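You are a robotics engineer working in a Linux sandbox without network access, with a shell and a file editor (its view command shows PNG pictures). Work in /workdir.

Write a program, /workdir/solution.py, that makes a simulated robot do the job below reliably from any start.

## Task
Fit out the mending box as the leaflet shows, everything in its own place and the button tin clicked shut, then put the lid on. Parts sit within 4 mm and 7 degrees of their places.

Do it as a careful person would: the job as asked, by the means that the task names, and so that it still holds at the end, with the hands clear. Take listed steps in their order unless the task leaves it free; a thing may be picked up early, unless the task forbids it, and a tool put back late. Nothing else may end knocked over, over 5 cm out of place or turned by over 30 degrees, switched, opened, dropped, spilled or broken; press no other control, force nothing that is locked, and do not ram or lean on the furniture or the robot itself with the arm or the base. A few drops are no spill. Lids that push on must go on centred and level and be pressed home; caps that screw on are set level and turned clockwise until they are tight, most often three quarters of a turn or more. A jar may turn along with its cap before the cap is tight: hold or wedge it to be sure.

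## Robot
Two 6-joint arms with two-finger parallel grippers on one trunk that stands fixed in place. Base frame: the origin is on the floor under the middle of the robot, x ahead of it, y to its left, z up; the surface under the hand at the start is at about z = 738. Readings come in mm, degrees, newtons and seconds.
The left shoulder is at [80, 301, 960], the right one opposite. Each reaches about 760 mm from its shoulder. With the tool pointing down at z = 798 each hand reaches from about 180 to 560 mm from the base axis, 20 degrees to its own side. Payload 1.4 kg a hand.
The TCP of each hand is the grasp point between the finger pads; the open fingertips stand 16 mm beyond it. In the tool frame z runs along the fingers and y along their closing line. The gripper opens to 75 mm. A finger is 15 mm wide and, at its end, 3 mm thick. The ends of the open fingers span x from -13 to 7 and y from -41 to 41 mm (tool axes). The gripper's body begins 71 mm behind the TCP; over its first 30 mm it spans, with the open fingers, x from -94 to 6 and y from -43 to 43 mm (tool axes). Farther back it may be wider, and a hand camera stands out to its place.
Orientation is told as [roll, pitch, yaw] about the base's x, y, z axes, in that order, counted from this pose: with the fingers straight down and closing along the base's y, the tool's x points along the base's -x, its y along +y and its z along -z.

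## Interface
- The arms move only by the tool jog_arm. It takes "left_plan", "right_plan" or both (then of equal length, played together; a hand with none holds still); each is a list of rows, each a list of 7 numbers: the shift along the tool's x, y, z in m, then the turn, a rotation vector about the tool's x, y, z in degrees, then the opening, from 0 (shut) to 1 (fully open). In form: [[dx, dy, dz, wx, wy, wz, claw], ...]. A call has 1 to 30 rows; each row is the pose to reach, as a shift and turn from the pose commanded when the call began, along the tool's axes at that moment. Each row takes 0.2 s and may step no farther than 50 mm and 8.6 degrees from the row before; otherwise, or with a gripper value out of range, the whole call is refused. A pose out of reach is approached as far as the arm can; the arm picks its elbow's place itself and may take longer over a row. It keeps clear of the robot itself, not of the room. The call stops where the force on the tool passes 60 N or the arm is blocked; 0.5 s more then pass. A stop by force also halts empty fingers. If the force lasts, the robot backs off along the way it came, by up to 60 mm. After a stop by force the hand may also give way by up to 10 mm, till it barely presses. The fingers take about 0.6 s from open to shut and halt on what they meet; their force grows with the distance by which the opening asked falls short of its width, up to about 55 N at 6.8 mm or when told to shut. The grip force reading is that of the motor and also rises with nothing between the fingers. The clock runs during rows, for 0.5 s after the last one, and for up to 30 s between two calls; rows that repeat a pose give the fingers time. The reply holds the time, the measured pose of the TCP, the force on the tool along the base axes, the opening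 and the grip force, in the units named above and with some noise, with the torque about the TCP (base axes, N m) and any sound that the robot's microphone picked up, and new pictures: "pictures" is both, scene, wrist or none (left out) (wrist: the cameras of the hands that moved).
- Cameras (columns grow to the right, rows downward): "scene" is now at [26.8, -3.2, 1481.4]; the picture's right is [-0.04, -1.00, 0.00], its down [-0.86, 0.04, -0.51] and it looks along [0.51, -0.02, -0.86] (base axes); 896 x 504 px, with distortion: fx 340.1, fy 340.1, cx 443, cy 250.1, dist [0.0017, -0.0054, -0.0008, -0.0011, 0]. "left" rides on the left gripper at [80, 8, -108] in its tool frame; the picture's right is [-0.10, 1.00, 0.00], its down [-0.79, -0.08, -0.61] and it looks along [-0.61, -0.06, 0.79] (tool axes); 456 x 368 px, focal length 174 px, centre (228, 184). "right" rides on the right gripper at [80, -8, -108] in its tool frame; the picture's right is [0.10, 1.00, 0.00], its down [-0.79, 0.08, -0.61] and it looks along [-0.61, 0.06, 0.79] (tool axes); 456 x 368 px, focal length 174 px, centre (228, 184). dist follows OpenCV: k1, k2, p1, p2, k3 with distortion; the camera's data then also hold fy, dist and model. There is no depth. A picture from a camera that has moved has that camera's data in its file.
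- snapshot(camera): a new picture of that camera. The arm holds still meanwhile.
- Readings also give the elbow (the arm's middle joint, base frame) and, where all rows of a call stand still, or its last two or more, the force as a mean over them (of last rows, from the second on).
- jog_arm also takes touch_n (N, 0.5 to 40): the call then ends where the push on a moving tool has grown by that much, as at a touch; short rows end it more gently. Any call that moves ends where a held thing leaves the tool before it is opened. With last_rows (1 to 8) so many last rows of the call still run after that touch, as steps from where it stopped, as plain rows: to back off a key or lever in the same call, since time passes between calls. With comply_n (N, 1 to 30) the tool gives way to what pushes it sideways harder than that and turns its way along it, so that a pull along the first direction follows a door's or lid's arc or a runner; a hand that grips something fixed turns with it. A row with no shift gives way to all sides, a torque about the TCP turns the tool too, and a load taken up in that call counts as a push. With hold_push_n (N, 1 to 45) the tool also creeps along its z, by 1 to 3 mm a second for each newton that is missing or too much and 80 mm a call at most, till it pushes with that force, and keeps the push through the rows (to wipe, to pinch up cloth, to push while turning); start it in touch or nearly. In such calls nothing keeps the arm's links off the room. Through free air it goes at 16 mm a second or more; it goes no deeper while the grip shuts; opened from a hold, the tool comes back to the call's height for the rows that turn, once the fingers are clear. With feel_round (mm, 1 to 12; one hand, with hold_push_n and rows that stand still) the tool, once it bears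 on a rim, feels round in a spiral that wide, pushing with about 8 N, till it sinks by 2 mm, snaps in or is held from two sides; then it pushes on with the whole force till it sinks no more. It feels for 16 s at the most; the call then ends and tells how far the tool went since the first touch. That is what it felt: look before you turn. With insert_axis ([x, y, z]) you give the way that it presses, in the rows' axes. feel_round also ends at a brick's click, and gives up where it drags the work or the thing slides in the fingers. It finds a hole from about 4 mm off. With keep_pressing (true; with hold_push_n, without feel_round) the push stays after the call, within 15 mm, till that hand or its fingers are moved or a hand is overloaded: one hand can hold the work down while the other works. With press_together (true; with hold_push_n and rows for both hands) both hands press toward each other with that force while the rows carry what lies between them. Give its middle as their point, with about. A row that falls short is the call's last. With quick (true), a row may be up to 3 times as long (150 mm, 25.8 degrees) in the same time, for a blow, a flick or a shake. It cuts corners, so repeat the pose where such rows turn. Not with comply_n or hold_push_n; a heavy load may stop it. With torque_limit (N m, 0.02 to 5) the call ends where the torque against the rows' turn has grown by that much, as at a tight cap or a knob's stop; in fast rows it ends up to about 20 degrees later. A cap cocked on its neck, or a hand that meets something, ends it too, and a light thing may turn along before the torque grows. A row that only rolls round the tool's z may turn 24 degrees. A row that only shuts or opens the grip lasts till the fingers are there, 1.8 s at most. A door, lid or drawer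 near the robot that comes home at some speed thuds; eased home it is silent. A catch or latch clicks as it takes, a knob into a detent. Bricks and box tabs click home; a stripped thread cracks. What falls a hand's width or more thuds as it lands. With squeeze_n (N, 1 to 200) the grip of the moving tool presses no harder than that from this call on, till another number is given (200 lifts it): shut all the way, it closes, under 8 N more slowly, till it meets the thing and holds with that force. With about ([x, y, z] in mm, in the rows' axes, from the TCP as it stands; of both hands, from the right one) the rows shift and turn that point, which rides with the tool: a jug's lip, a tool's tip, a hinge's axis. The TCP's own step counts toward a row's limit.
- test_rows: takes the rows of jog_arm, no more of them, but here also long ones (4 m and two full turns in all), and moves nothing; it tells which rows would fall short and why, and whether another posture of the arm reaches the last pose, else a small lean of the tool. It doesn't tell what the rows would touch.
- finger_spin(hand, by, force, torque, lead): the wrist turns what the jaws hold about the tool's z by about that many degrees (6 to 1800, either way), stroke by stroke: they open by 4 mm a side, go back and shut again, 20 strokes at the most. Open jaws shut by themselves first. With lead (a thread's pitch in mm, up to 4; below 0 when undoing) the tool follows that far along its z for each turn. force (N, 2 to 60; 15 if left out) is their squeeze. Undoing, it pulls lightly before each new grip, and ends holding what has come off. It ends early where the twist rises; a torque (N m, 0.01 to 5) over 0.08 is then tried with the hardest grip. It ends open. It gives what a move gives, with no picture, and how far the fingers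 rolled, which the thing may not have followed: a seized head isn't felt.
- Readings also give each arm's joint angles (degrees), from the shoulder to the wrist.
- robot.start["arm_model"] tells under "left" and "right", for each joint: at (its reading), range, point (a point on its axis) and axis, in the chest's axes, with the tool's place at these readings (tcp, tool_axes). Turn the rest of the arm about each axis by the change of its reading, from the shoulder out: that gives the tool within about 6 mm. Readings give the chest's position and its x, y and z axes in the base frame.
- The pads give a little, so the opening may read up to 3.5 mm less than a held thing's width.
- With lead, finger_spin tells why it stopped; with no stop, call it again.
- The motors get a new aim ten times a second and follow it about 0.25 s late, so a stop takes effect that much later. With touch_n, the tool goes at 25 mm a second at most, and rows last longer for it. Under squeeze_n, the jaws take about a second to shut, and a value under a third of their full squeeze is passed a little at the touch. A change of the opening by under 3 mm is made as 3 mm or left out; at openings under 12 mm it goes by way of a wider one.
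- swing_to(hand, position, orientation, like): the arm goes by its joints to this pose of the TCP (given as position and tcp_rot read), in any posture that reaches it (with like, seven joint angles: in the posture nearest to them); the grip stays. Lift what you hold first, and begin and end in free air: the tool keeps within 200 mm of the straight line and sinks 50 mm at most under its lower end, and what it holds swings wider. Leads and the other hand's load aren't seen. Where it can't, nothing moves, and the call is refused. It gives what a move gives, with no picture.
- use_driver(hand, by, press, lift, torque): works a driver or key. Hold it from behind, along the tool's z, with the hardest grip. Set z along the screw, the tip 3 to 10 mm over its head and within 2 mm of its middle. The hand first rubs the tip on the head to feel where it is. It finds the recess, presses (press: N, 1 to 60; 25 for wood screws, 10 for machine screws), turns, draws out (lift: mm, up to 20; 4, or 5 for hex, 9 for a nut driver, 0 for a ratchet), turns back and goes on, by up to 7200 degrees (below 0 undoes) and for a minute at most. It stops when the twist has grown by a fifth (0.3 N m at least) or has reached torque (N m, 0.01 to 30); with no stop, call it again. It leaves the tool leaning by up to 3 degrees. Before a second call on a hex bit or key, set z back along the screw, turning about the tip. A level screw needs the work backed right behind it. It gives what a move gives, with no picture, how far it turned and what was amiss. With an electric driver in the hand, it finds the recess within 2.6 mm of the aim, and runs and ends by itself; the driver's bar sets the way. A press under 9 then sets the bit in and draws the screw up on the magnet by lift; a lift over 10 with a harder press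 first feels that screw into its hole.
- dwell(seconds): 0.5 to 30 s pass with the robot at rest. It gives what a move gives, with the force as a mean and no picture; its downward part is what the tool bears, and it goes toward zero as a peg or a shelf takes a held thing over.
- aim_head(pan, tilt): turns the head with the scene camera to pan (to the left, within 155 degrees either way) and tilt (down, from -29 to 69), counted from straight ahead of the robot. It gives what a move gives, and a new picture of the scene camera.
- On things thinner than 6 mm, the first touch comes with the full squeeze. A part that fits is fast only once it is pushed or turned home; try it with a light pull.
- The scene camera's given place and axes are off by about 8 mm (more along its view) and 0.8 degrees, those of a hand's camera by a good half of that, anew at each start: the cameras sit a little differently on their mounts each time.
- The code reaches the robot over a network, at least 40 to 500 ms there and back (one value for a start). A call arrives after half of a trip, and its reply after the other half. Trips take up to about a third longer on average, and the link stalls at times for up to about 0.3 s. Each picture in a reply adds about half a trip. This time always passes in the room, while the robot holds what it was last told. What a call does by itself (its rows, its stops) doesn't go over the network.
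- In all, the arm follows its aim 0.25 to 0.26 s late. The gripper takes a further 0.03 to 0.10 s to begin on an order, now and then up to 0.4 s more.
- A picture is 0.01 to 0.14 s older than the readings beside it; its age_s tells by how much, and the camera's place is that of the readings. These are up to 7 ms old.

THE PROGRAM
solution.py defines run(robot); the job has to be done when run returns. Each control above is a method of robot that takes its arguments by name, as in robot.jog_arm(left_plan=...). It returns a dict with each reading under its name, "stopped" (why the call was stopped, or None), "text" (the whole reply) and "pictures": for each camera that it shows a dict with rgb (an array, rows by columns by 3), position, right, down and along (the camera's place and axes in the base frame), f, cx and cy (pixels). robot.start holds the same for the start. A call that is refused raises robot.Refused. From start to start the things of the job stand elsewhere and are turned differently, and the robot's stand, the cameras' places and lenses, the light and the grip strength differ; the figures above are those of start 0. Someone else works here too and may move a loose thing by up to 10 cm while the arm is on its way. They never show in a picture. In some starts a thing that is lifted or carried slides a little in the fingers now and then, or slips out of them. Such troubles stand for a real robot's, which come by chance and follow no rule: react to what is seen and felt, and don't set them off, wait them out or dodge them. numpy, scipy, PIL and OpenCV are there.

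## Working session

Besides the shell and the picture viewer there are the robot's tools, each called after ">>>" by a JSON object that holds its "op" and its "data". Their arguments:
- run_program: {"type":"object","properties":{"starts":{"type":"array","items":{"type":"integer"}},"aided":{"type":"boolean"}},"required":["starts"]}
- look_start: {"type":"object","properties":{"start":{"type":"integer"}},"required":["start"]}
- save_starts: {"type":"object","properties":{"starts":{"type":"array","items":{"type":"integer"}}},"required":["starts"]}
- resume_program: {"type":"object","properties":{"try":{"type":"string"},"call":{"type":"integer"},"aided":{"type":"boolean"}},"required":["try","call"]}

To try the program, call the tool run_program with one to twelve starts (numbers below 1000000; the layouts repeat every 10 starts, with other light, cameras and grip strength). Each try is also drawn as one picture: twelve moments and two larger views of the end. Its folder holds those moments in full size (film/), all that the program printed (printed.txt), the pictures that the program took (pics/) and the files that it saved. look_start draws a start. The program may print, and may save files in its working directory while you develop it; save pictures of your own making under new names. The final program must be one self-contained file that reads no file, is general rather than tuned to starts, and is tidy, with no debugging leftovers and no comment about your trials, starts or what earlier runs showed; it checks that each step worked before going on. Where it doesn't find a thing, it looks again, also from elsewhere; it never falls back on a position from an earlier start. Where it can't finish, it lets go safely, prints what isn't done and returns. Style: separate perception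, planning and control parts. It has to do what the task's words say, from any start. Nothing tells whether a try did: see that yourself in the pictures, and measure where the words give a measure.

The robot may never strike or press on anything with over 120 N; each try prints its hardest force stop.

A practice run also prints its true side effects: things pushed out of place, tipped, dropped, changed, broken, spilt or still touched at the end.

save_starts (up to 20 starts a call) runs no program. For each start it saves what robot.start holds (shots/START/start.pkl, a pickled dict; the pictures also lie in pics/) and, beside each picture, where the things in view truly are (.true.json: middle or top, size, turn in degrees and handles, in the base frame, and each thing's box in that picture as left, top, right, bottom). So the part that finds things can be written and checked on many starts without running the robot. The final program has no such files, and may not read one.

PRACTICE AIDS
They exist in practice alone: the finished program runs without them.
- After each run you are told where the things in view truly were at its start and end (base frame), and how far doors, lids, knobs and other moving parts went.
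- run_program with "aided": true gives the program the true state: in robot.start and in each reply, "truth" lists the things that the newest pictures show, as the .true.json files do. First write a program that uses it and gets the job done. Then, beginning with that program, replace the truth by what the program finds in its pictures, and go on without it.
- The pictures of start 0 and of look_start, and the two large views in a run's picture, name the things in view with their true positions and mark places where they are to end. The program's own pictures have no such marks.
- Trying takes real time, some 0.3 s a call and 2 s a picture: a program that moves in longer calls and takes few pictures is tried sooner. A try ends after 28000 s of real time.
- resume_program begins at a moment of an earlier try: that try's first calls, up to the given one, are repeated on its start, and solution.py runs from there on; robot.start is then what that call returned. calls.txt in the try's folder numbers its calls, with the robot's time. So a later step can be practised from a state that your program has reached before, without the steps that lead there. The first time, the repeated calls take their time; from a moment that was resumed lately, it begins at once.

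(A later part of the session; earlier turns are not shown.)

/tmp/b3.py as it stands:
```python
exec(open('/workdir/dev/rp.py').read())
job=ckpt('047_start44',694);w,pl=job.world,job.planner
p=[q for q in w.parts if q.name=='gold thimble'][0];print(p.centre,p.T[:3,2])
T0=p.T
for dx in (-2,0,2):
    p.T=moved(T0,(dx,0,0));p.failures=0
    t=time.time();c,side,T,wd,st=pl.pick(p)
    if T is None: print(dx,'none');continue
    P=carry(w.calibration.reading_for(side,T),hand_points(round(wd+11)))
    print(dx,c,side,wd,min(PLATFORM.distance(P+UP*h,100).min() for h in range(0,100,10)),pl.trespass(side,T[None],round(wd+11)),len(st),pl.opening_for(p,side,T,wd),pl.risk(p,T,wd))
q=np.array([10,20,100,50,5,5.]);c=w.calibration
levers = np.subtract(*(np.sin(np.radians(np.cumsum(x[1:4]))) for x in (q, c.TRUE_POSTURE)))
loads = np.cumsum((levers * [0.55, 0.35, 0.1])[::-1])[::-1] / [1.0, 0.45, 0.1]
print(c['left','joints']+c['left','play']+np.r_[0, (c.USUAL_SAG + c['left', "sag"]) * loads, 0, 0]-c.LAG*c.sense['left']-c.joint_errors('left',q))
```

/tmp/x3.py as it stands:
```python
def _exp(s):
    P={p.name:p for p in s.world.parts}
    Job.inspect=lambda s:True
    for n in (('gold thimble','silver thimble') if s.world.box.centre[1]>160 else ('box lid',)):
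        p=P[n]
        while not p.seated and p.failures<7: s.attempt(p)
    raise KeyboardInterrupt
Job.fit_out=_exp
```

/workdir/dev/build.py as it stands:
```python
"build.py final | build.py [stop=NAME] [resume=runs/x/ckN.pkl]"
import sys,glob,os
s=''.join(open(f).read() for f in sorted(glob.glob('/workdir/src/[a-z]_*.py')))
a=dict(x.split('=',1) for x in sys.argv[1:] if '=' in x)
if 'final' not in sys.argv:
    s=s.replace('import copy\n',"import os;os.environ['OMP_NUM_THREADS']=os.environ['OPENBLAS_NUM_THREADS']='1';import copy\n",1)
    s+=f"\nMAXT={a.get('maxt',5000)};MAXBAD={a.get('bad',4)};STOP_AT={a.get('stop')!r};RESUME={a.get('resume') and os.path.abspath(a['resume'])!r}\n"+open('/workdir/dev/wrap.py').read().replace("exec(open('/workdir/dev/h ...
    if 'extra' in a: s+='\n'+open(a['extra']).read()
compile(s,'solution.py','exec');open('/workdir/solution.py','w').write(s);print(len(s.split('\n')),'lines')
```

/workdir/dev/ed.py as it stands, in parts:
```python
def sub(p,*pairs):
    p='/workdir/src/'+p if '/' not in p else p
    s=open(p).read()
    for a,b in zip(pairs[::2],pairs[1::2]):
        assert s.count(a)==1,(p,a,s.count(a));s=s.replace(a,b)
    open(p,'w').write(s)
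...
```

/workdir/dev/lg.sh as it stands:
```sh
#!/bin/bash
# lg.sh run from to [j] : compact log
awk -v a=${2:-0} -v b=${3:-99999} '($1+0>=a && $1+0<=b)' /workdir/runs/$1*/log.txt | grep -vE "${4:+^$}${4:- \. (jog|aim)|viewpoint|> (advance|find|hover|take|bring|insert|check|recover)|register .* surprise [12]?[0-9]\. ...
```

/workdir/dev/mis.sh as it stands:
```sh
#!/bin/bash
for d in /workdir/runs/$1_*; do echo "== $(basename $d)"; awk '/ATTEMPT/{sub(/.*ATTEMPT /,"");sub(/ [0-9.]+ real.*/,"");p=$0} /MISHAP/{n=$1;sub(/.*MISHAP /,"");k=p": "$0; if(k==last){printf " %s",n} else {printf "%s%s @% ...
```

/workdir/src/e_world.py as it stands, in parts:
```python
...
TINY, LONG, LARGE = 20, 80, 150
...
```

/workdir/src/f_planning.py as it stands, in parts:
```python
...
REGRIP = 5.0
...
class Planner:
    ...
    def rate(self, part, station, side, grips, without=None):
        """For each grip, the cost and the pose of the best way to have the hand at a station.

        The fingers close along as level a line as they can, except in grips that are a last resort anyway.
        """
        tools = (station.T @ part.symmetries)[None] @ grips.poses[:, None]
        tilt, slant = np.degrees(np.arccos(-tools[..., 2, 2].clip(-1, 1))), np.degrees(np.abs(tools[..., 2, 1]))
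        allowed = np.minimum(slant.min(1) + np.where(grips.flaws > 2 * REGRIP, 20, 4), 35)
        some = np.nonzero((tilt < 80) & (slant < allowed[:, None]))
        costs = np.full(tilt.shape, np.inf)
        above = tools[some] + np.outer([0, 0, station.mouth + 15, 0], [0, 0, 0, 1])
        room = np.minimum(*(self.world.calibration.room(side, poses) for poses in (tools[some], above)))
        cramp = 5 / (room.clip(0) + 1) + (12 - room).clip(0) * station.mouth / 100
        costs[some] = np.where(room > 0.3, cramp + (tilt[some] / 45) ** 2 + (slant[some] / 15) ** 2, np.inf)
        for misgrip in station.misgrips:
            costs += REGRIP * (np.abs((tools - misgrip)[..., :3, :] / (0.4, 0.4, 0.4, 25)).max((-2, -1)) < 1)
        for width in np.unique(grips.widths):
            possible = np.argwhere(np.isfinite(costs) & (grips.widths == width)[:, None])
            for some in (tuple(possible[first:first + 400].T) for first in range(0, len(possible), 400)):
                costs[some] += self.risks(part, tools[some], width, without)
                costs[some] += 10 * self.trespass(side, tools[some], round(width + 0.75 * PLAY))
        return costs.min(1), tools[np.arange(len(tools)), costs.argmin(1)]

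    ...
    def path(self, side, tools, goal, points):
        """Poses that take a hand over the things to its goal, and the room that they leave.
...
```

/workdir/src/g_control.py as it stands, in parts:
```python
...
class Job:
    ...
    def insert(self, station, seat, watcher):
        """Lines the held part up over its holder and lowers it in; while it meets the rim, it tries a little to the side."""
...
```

```bash
cd /workdir && python - <<'E'
import sys;sys.path.insert(0,'/workdir/dev')
from ed import *
sub('f_planning.py','np.where(grips.flaws > 2 * REGRIP, 20, 4), 35)','(20 if part.reach < TINY and station.T is part.T else 4), 35)',
'except in grips that are a last resort anyway.','except to get at a tiny part where it lies.')
E
python /tmp/b3.py; python dev/build.py bad=7 maxt=4000 extra=/tmp/x3.py; X="path|register|search_for|viewpoint" W=150 dev/lg.sh 048_start49 60 106 j | head -70
```

```text
[184.7 342.2 764.1] [ 1.   0.2 -0.1]
 694     0s  pick gold thimble cost 20.7 left [191. 346. 774.] tilt 35 width 19.253402616420672 stations 71 [10.7s]
-2 20.74657512611326 left 19.253402616420672 10.170754216119121 [0.] 71 37.953402616420675 11.17090074418263
 694     0s  pick gold thimble cost 20.9 left [193. 346. 774.] tilt 35 width 19.253402616420672 stations 71 [11.8s]
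0 20.891286443944985 left 19.253402616420672 12.194954978332248 [0.] 71 37.953402616420675 11.32977370538368
 694     0s  pick gold thimble cost 21.0 left [195. 346. 774.] tilt 35 width 19.253402616420672 stations 71 [11.4s]
2 21.047086689201272 left 19.253402616420672 14.218830901948877 [0.] 71 37.953402616420675 11.498188447735398
[0. 0. 0. 0. 0. 0.]
3021 lines
60  jog r 1 [579.2, -254.4, 812.9] F [1.3, -0.5, 0.3] w 33.8 
60 lower 0.9
61  jog r 1 {'pictures': 'wrist'} [579.3, -254.7, 813.1] F [1.1, 0.0, -0.3] w 33.8 
61 review box lid True [590.5 -253.9 778.7] tilt 0 cert 0.21 terr [-0.5 -1.9 -1.3]
62  jog r 1 [576.3, -254.6, 809.9] F [-0.4, 0.6, 0.4] w 33.8 
62 lower -1.7
63  jog r 1 {'squeeze_n': 55} [576.3, -254.5, 809.8] F [0.4, 0.9, 0.6] w 14.6 
64  jog r 4 [563.0, -256.8, 821.0] F [-0.6, -0.8, -6.9] w 14.6 
64 strain 9.5 z 821.3 grip [-15.4 0 64.8] [([574.0, -255.0, 788.0], [745.0, 831.0])]
65  jog r 7 [547.8, -259.0, 863.9] F [-1.3, -0.4, -7.7] w 14.6 
65 strain 9.2 z 864.3 grip [-15.4 0 64.8] [([557.0, -257.0, 830.0], [776.0, 884.0])]
66  jog r 7 [549.6, -259.4, 923.9] F [-0.9, 0.1, -7.6] w 14.6 
66 > bring
66 put cost 1.3 [523 119 851] tilt 45 onward 0.0 tilt 0
67  jog l 24 [325.9, 208.9, 977.1] F [0.5, -0.7, -0.5] w 75.0 
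68  jog l 6 [333.8, 285.9, 978.6] F [0.7, -1.2, 0.1] w 75.0 
69  jog r 19 [511.7, 114.9, 913.2] F [0.5, 1.2, -6.6] w 14.6 
70  jog l 20 [520.9, 286.6, 917.6] F [-2.6, -0.1, 0.7] w 75.0 
71  jog lr 1 {'pictures': 'wrist'} [510.7, 113.7, 910.1] F [1.5, 3.1, -6.6] w 14.6 
71 in_hand box lid agr 0.70 moved(tool) [0.3 -0.3 -1 -0.2 -1.3 -0.2] off seat [-17.3 -10.5 54.9 -2.3 2.9 1.1]  [0.3 -2.4 0.6]
71 > insert
72  jog r 22 [512.0, 113.5, 913.9] F [-0.2, -1.4, -7.8] w 14.6 
72 droop [-6.5 -3.6 -7.7 -1.1 1.9 0.4]
73  jog r 4 [522.5, 120.9, 869.0] F [-1.8, -2.1, -6.7] w 14.6 
74  jog lr 1 {'pictures': 'wrist'} [522.5, 120.9, 869.2] F [-1.1, -0.5, -6.7] w 14.6 
74 in_hand box lid agr 0.77 moved(tool) [-1.8 -0 1.6 -0 -0.1 0] off seat [-4.1 0.6 12.1 -0.7 0.8 0.5]  [-0.8 -0.3 -2.1]
75  jog r 1 [526.8, 120.1, 868.9] F [2.1, 2.3, -6.7] w 14.6 
76  jog lr 1 {'pictures': 'wrist'} [526.8, 120.1, 868.7] F [1.7, 2.3, -7.0] w 14.6 
76 in_hand box lid agr 0.78 moved(tool) [-0.3 -0 0.3 0 -0 0] off seat [0.7 0.5 10.4 -0.2 0.1 0.1]  [-1.3 0.4 -2.8]
77  jog r 1 [527.5, 119.8, 864.6] F [2.9, 3.6, -7.4] w 14.6 
78  jog r 1 [526.2, 119.5, 858.3] F [-2.2, -1.0, -7.6] w 14.6 
79  jog r 1 [527.3, 120.2, 856.2] F [-5.4, -6.8, -3.7] w 14.6 
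80  jog r 1 [527.7, 120.5, 856.3] F [-0.8, 0.9, 2.2] w 14.6 
81  jog r 1 [528.0, 120.7, 854.2] F [-5.3, -3.6, 2.6] w 14.6 
82  jog r 1 [527.6, 121.7, 858.7] F [-0.8, -1.5, -7.2] w 14.6 
82 lower 2.5
83  jog r 22 [529.7, 123.3, 857.4] F [0.2, -0.1, -5.2] w 14.6 
84  jog r 1 [530.5, 122.8, 855.3] F [-4.0, -2.5, -2.2] w 14.6 
85  jog r 1 [530.6, 122.4, 854.3] F [-3.0, -1.4, 1.6] w 14.6 
86  jog r 1 [530.7, 122.5, 854.0] F [-2.9, -0.4, 8.8] w 14.6 
87  jog r 1 [530.5, 123.0, 856.0] F [-0.6, -1.3, -2.4] w 14.6 
87 lower 1.0
87 sink True [8 2.3 0.7]
88  jog r 1 {'squeeze_n': 200} [534.3, 127.1, 862.1] F [1.4, 1.0, -0.2] w 22.6 
89  jog r 9 [544.0, 132.1, 933.9] F [0.9, -0.7, -0.4] w 22.6 
89 > press_home
90  jog r 21 [241.0, -79.0, 966.7] F [0.5, 1.8, 1.0] w 22.6 
91  jog r 13 [337.4, -285.0, 962.7] F [0.4, 0.1, -0.4] w 22.6 
92  jog l 17 [535.8, 121.8, 885.8] F [0.5, 0.1, -1.0] w 0.0 
93  jog l 1 [536.6, 121.5, 882.2] F [2.2, -0.3, -0.8] w 0.0 
94  jog l 1 [536.0, 121.7, 877.3] F [-0.7, 0.6, 0.2] w 0.0 
95  jog l 1 [535.6, 121.9, 873.8] F [0.6, -0.8, 6.5] w 0.0 
96  jog l 1 [536.4, 121.6, 875.3] F [-0.5, 1.2, 0.1] w 0.0 
96 lower 10.9
97  jog l 15 {'hold_push_n': 30, 'insert_axis': [0.34, -0.0, 0.94]} [534.2, 122.9, 862.9] F [-5.8, 2.5, 28.4] w 0.0 
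98  jog l 10 {'hold_push_n': 1, 'insert_axis': [0.34, -0.0, 0.94]} [536.3, 121.4, 873.2] F [-1.5, 1.1, 2.5] w 0.0 
99  jog l 1 [536.1, 121.7, 873.5] F [-2.1, 0.5, 0.5] w 0.0 
100  jog l 1 [536.0, 121.6, 872.8] F [-0.4, -1.2, 10.0] w 0.0 
101  jog l 1 [536.2, 122.3, 873.5] F [-1.1, 1.1, 1.8] w 0.0 
101 lower 10.3
102  jog l 15 {'hold_push_n': 45, 'insert_axis': [0.34, -0.0, 0.94]} [532.7, 124.0, 858.8] F [-11.3, 3.1, 45.9] w 0.0 
103  jog l 10 {'hold_push_n': 1, 'insert_axis': [0.34, -0.0, 0.94]} [535.8, 122.2, 873.2] F [-0.9, 0.1, 1.2] w 0.0 
104  jog l 1 [535.6, 122.2, 873.6] F [-0.9, 0.4, 0.2] w 0.0 
105  jog l 4 [535.9, 122.8, 917.0] F [-2.7, 0.6, -0.6] w 0.0 
106  jog lr 1 {'pictures': 'wrist'} [337.4, -285.1, 962.6] F [-0.5, 0.2, 0.0] w 22.6 
106 > check
106 seen_through 0.10 agr 0.67
106 check_seat box lid True off [3 3.2 -0.7 -0.2 -0.3 0.2] [540.7 125 819.1] tilt 0 cert 0.21 terr [-3.3 0 -3.9]
106 END ['long divider', 'short divider 1', 'short divider 2', 'white reel', 'yellow reel', 'red reel', 'green reel', 'blue reel', 'black reel', 'gree
```

```bash
cd /workdir && ls && wc -l src/*.py && cat /tmp/x3.py && head -c 600 solution.py && ls runs | tail -8 && df -h /workdir | tail -1
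```

```text
crop.py
dev
pics
runs
shots
solution.py
src
start0
v
   343 src/a_geometry.py
   339 src/b_models.py
   201 src/c_vision.py
   232 src/c_vision2.py
   163 src/d_calibration.py
   595 src/e_world.py
   329 src/f_planning.py
   687 src/g_control.py
  2889 total
def _exp(s):
    P={p.name:p for p in s.world.parts}
    Job.inspect=lambda s:True
    for n in (('gold thimble','silver thimble') if s.world.box.centre[1]>160 else ('box lid',)):
        p=P[n]
        while not p.seated and p.failures<7: s.attempt(p)
    raise KeyboardInterrupt
Job.fit_out=_exp
"""Fits out the mending box as its leaflet shows and puts the lid on.

The file has five parts: geometry, models of the things, perception, planning and control.
Lengths are in mm and angles in degrees; poses are 4 x 4 matrices in the base frame.
"""
import contextlib
import os;os.environ['OMP_NUM_THREADS']=os.environ['OPENBLAS_NUM_THREADS']='1';import copy
import functools
import itertools

import cv2
import numpy as np
from scipy import ndimage
from scipy.spatial import ConvexHull
from scipy.spatial.transform import Rotation

# ================================================================048_start104
048_start114
048_start124
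048_start134
048_start44
048_start49
049_start14
049_start4
/dev/vda        252G   19G   63G  24% /
```

>>> {"op": "run_program", "data": {"starts": [114,124,144,154], "aided": true}}

```text
start 114: the program ran to its end; ended at 805 s after 279 calls; force stops 0; side effects: none; picture: runs/050_start114/film.png
truly, at the start (base frame, mm): mending box middle [389.0, 184.0, 779.0], turned -80.0 degrees; long divider middle [406.0, -73.0, 776.0], turned 11.0 degrees; short divider middle [348.0, -22.0, 776.0], turned 13.0 degrees; short divider middle [419.0, -39.0, 776.0], turned 11.0 degrees; mending box lid middle [425.0, -197.0, 795.0], turned 11.0 degrees; white thread reel middle [364.0, 389.0, 782.0], turned -80.0 degrees; yellow thread reel middle [254.0, 384.0, 782.0], turned 66.0 degrees; red thread reel middle [387.0, 684.0, 776.0], turned 64.0 degrees; green thread reel middle [339.0, 527.0, 782.0], turned -80.0 degrees; blue thread reel middle [500.0, 467.0, 776.0], turned -9.0 degrees; black thread reel middle [485.0, 691.0, 776.0], turned 16.0 degrees; gold thimble middle [189.0, 343.0, 764.0], turned -77.0 degrees; green needle case middle [278.0, 466.0, 788.0], turned -125.0 degrees; purple needle case middle [248.0, 582.0, 788.0], turned -80.0 degrees; pin cushion middle [326.0, 596.0, 783.0], turned -80.0 degrees; button tin middle [351.0, 458.0, 779.0], turned -80.0 degrees
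truly, at the end (base frame, mm): mending box middle [389.0, 184.0, 779.0], turned -80.0 degrees; long divider middle [406.0, -73.0, 776.0], turned 11.0 degrees; short divider middle [348.0, -22.0, 776.0], turned 13.0 degrees; short divider middle [419.0, -39.0, 776.0], turned 11.0 degrees; mending box lid middle [425.0, -197.0, 795.0], turned 11.0 degrees; white thread reel middle [365.0, 388.0, 782.0], turned -79.0 degrees; yellow thread reel middle [178.0, 685.0, 776.0], turned 59.0 degrees; red thread reel middle [387.0, 684.0, 776.0], turned 64.0 degrees; green thread reel middle [339.0, 526.0, 782.0], turned -79.0 degrees; blue thread reel middle [500.0, 467.0, 776.0], turned -9.0 degrees; black thread reel middle [485.0, 691.0, 776.0], turned 16.0 degrees; gold thimble middle [366.0, 298.0, 801.0], turned -80.0 degrees; silver thimble middle [372.0, 256.0, 801.0], turned -19.0 degrees; green needle case middle [278.0, 464.0, 788.0], turned -125.0 degrees; pin cushion middle [326.0, 595.0, 783.0], turned -79.0 degrees; button tin middle [352.0, 457.0, 779.0], turned -79.0 degrees
stopped

start 124: the program ran to its end; ended at 546 s after 187 calls; force stops 0; side effects: none; picture: runs/050_start124/film.png
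truly, at the start (base frame, mm): mending box middle [389.0, 184.0, 779.0], turned -80.0 degrees; long divider middle [406.0, -73.0, 776.0], turned 11.0 degrees; short divider middle [348.0, -22.0, 776.0], turned 13.0 degrees; short divider middle [419.0, -39.0, 776.0], turned 11.0 degrees; mending box lid middle [425.0, -197.0, 795.0], turned 11.0 degrees; white thread reel middle [364.0, 389.0, 782.0], turned -80.0 degrees; yellow thread reel middle [254.0, 384.0, 782.0], turned 66.0 degrees; red thread reel middle [387.0, 684.0, 776.0], turned 64.0 degrees; green thread reel middle [339.0, 527.0, 782.0], turned -80.0 degrees; blue thread reel middle [500.0, 467.0, 776.0], turned -9.0 degrees; black thread reel middle [485.0, 691.0, 776.0], turned 16.0 degrees; gold thimble middle [189.0, 343.0, 764.0], turned -77.0 degrees; silver thimble middle [150.0, 527.0, 767.0], turned 135.0 degrees; green needle case middle [278.0, 466.0, 788.0], turned -125.0 degrees; purple needle case middle [248.0, 582.0, 788.0], turned -80.0 degrees; pin cushion middle [326.0, 596.0, 783.0], turned -80.0 degrees
truly, at the end (base frame, mm): mending box middle [389.0, 184.0, 779.0], turned -80.0 degrees; long divider middle [406.0, -73.0, 776.0], turned 11.0 degrees; short divider middle [348.0, -22.0, 776.0], turned 13.0 degrees; short divider middle [419.0, -39.0, 776.0], turned 11.0 degrees; mending box lid middle [425.0, -197.0, 795.0], turned 11.0 degrees; white thread reel middle [365.0, 388.0, 782.0], turned -79.0 degrees; yellow thread reel middle [258.0, 62.0, 776.0], turned -39.0 degrees; red thread reel middle [387.0, 684.0, 776.0], turned 64.0 degrees; green thread reel middle [339.0, 526.0, 782.0], turned -79.0 degrees; blue thread reel middle [500.0, 467.0, 776.0],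 turned -9.0 degrees; black thread reel middle [485.0, 691.0, 776.0], turned 16.0 degrees; gold thimble middle [366.0, 297.0, 801.0], turned -76.0 degrees; silver thimble middle [373.0, 257.0, 801.0], turned -19.0 degrees; green needle case middle [278.0, 465.0, 788.0], turned -125.0 degrees; pin cushion middle [326.0, 595.0, 783.0], turned -79.0 degrees; button tin middle [352.0, 457.0, 779.0], turned -79.0 degrees
stopped

start 144: the program ran to its end; ended at 632 s after 219 calls; force stops 0; side effects: none; picture: runs/050_start144/film.png
truly, at the start (base frame, mm): mending box middle [389.0, 184.0, 779.0], turned -80.0 degrees; long divider middle [406.0, -73.0, 776.0], turned 11.0 degrees; short divider middle [348.0, -22.0, 776.0], turned 13.0 degrees; short divider middle [419.0, -39.0, 776.0], turned 11.0 degrees; mending box lid middle [425.0, -197.0, 795.0], turned 11.0 degrees; white thread reel middle [364.0, 389.0, 782.0], turned -80.0 degrees; yellow thread reel middle [254.0, 384.0, 782.0], turned 66.0 degrees; red thread reel middle [387.0, 684.0, 776.0], turned 64.0 degrees; green thread reel middle [339.0, 527.0, 782.0], turned -80.0 degrees; blue thread reel middle [500.0, 467.0, 776.0], turned -9.0 degrees; black thread reel middle [485.0, 691.0, 776.0], turned 16.0 degrees; gold thimble middle [187.0, 344.0, 764.0], turned -77.0 degrees; silver thimble middle [150.0, 527.0, 767.0], turned 135.0 degrees; green needle case middle [278.0, 466.0, 788.0], turned -125.0 degrees; purple needle case middle [248.0, 582.0, 788.0], turned -80.0 degrees; pin cushion middle [326.0, 596.0, 783.0], turned -80.0 degrees
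truly, at the end (base frame, mm): mending box middle [389.0, 184.0, 779.0], turned -80.0 degrees; long divider middle [406.0, -73.0, 776.0], turned 11.0 degrees; short divider middle [348.0, -22.0, 776.0], turned 13.0 degrees; short divider middle [419.0, -39.0, 776.0], turned 11.0 degrees; mending box lid middle [425.0, -197.0, 795.0], turned 11.0 degrees; white thread reel middle [365.0, 388.0, 782.0], turned -79.0 degrees; yellow thread reel middle [260.0, 44.0, 776.0], turned -46.0 degrees; red thread reel middle [387.0, 684.0, 776.0], turned 64.0 degrees; green thread reel middle [339.0, 526.0, 782.0], turned -79.0 degrees; blue thread reel middle [500.0, 467.0, 776.0], turned -9.0 degrees; black thread reel middle [485.0, 691.0, 776.0], turned 16.0 degrees; gold thimble middle [366.0, 297.0, 801.0], turned -67.0 degrees; silver thimble middle [374.0, 257.0, 801.0], turned -15.0 degrees; green needle case middle [278.0, 464.0, 788.0], turned -125.0 degrees; pin cushion middle [326.0, 595.0, 783.0], turned -79.0 degrees; button tin middle [352.0, 457.0, 779.0], turned -79.0 degrees
stopped

start 154: the program ran to its end; ended at 819 s after 291 calls; force stops 0; side effects: none; picture: runs/050_start154/film.png
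truly, at the start (base frame, mm): mending box middle [389.0, 184.0, 779.0], turned -80.0 degrees; long divider middle [406.0, -73.0, 776.0], turned 11.0 degrees; short divider middle [348.0, -22.0, 776.0], turned 13.0 degrees; short divider middle [419.0, -39.0, 776.0], turned 11.0 degrees; mending box lid middle [425.0, -197.0, 795.0], turned 11.0 degrees; white thread reel middle [364.0, 389.0, 782.0], turned -80.0 degrees; yellow thread reel middle [254.0, 384.0, 782.0], turned 66.0 degrees; red thread reel middle [387.0, 684.0, 776.0], turned 64.0 degrees; green thread reel middle [338.0, 527.0, 782.0], turned -80.0 degrees; blue thread reel middle [500.0, 467.0, 776.0], turned -9.0 degrees; black thread reel middle [484.0, 691.0, 776.0], turned 16.0 degrees; gold thimble middle [188.0, 343.0, 764.0], turned -77.0 degrees; silver thimble middle [149.0, 527.0, 767.0], turned 135.0 degrees; green needle case middle [278.0, 466.0, 788.0], turned -125.0 degrees; purple needle case middle [247.0, 582.0, 788.0], turned -80.0 degrees; pin cushion middle [326.0, 596.0, 783.0], turned -80.0 degrees
truly, at the end (base frame, mm): mending box middle [389.0, 184.0, 779.0], turned -80.0 degrees; long divider middle [406.0, -73.0, 776.0], turned 11.0 degrees; short divider middle [348.0, -22.0, 776.0], turned 13.0 degrees; short divider middle [419.0, -39.0, 776.0], turned 11.0 degrees; mending box lid middle [425.0, -197.0, 795.0], turned 11.0 degrees; white thread reel middle [365.0, 388.0, 782.0], turned -79.0 degrees; red thread reel middle [387.0, 684.0, 776.0], turned 64.0 degrees; green thread reel middle [339.0, 526.0, 782.0], turned -79.0 degrees; blue thread reel middle [500.0, 467.0, 776.0], turned -9.0 degrees; black thread reel middle [484.0, 691.0, 776.0], turned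 16.0 degrees; gold thimble middle [366.0, 297.0, 801.0], turned -76.0 degrees; silver thimble middle [373.0, 257.0, 801.0], turned -27.0 degrees; green needle case middle [278.0, 464.0, 788.0], turned -125.0 degrees; button tin middle [351.0, 457.0, 779.0], turned -79.0 degrees; tape measure middle [205.0, 450.0, 781.0], turned -110.0 degrees; darning mushroom middle [260.0, 511.0, 788.0], turned -79.0 degrees
stopped
```

```bash
cd /workdir && rm -rf /tmp/src_bak12 && cp -r src /tmp/src_bak12 && dev/mis.sh 050 | head -40; python dev/build.py bad=7 maxt=9000
```

```text
== 050_start114
silver thimble: find it was not found @221
17 left real 965 cpu 205
== 050_start124
17 left real 729 cpu 175
== 050_start144
17 left real 811 cpu 183
== 050_start154
gold thimble: take the fingers did not get round it @97
silver thimble: find it was not found @228
17 left real 981 cpu 213
3012 lines
```

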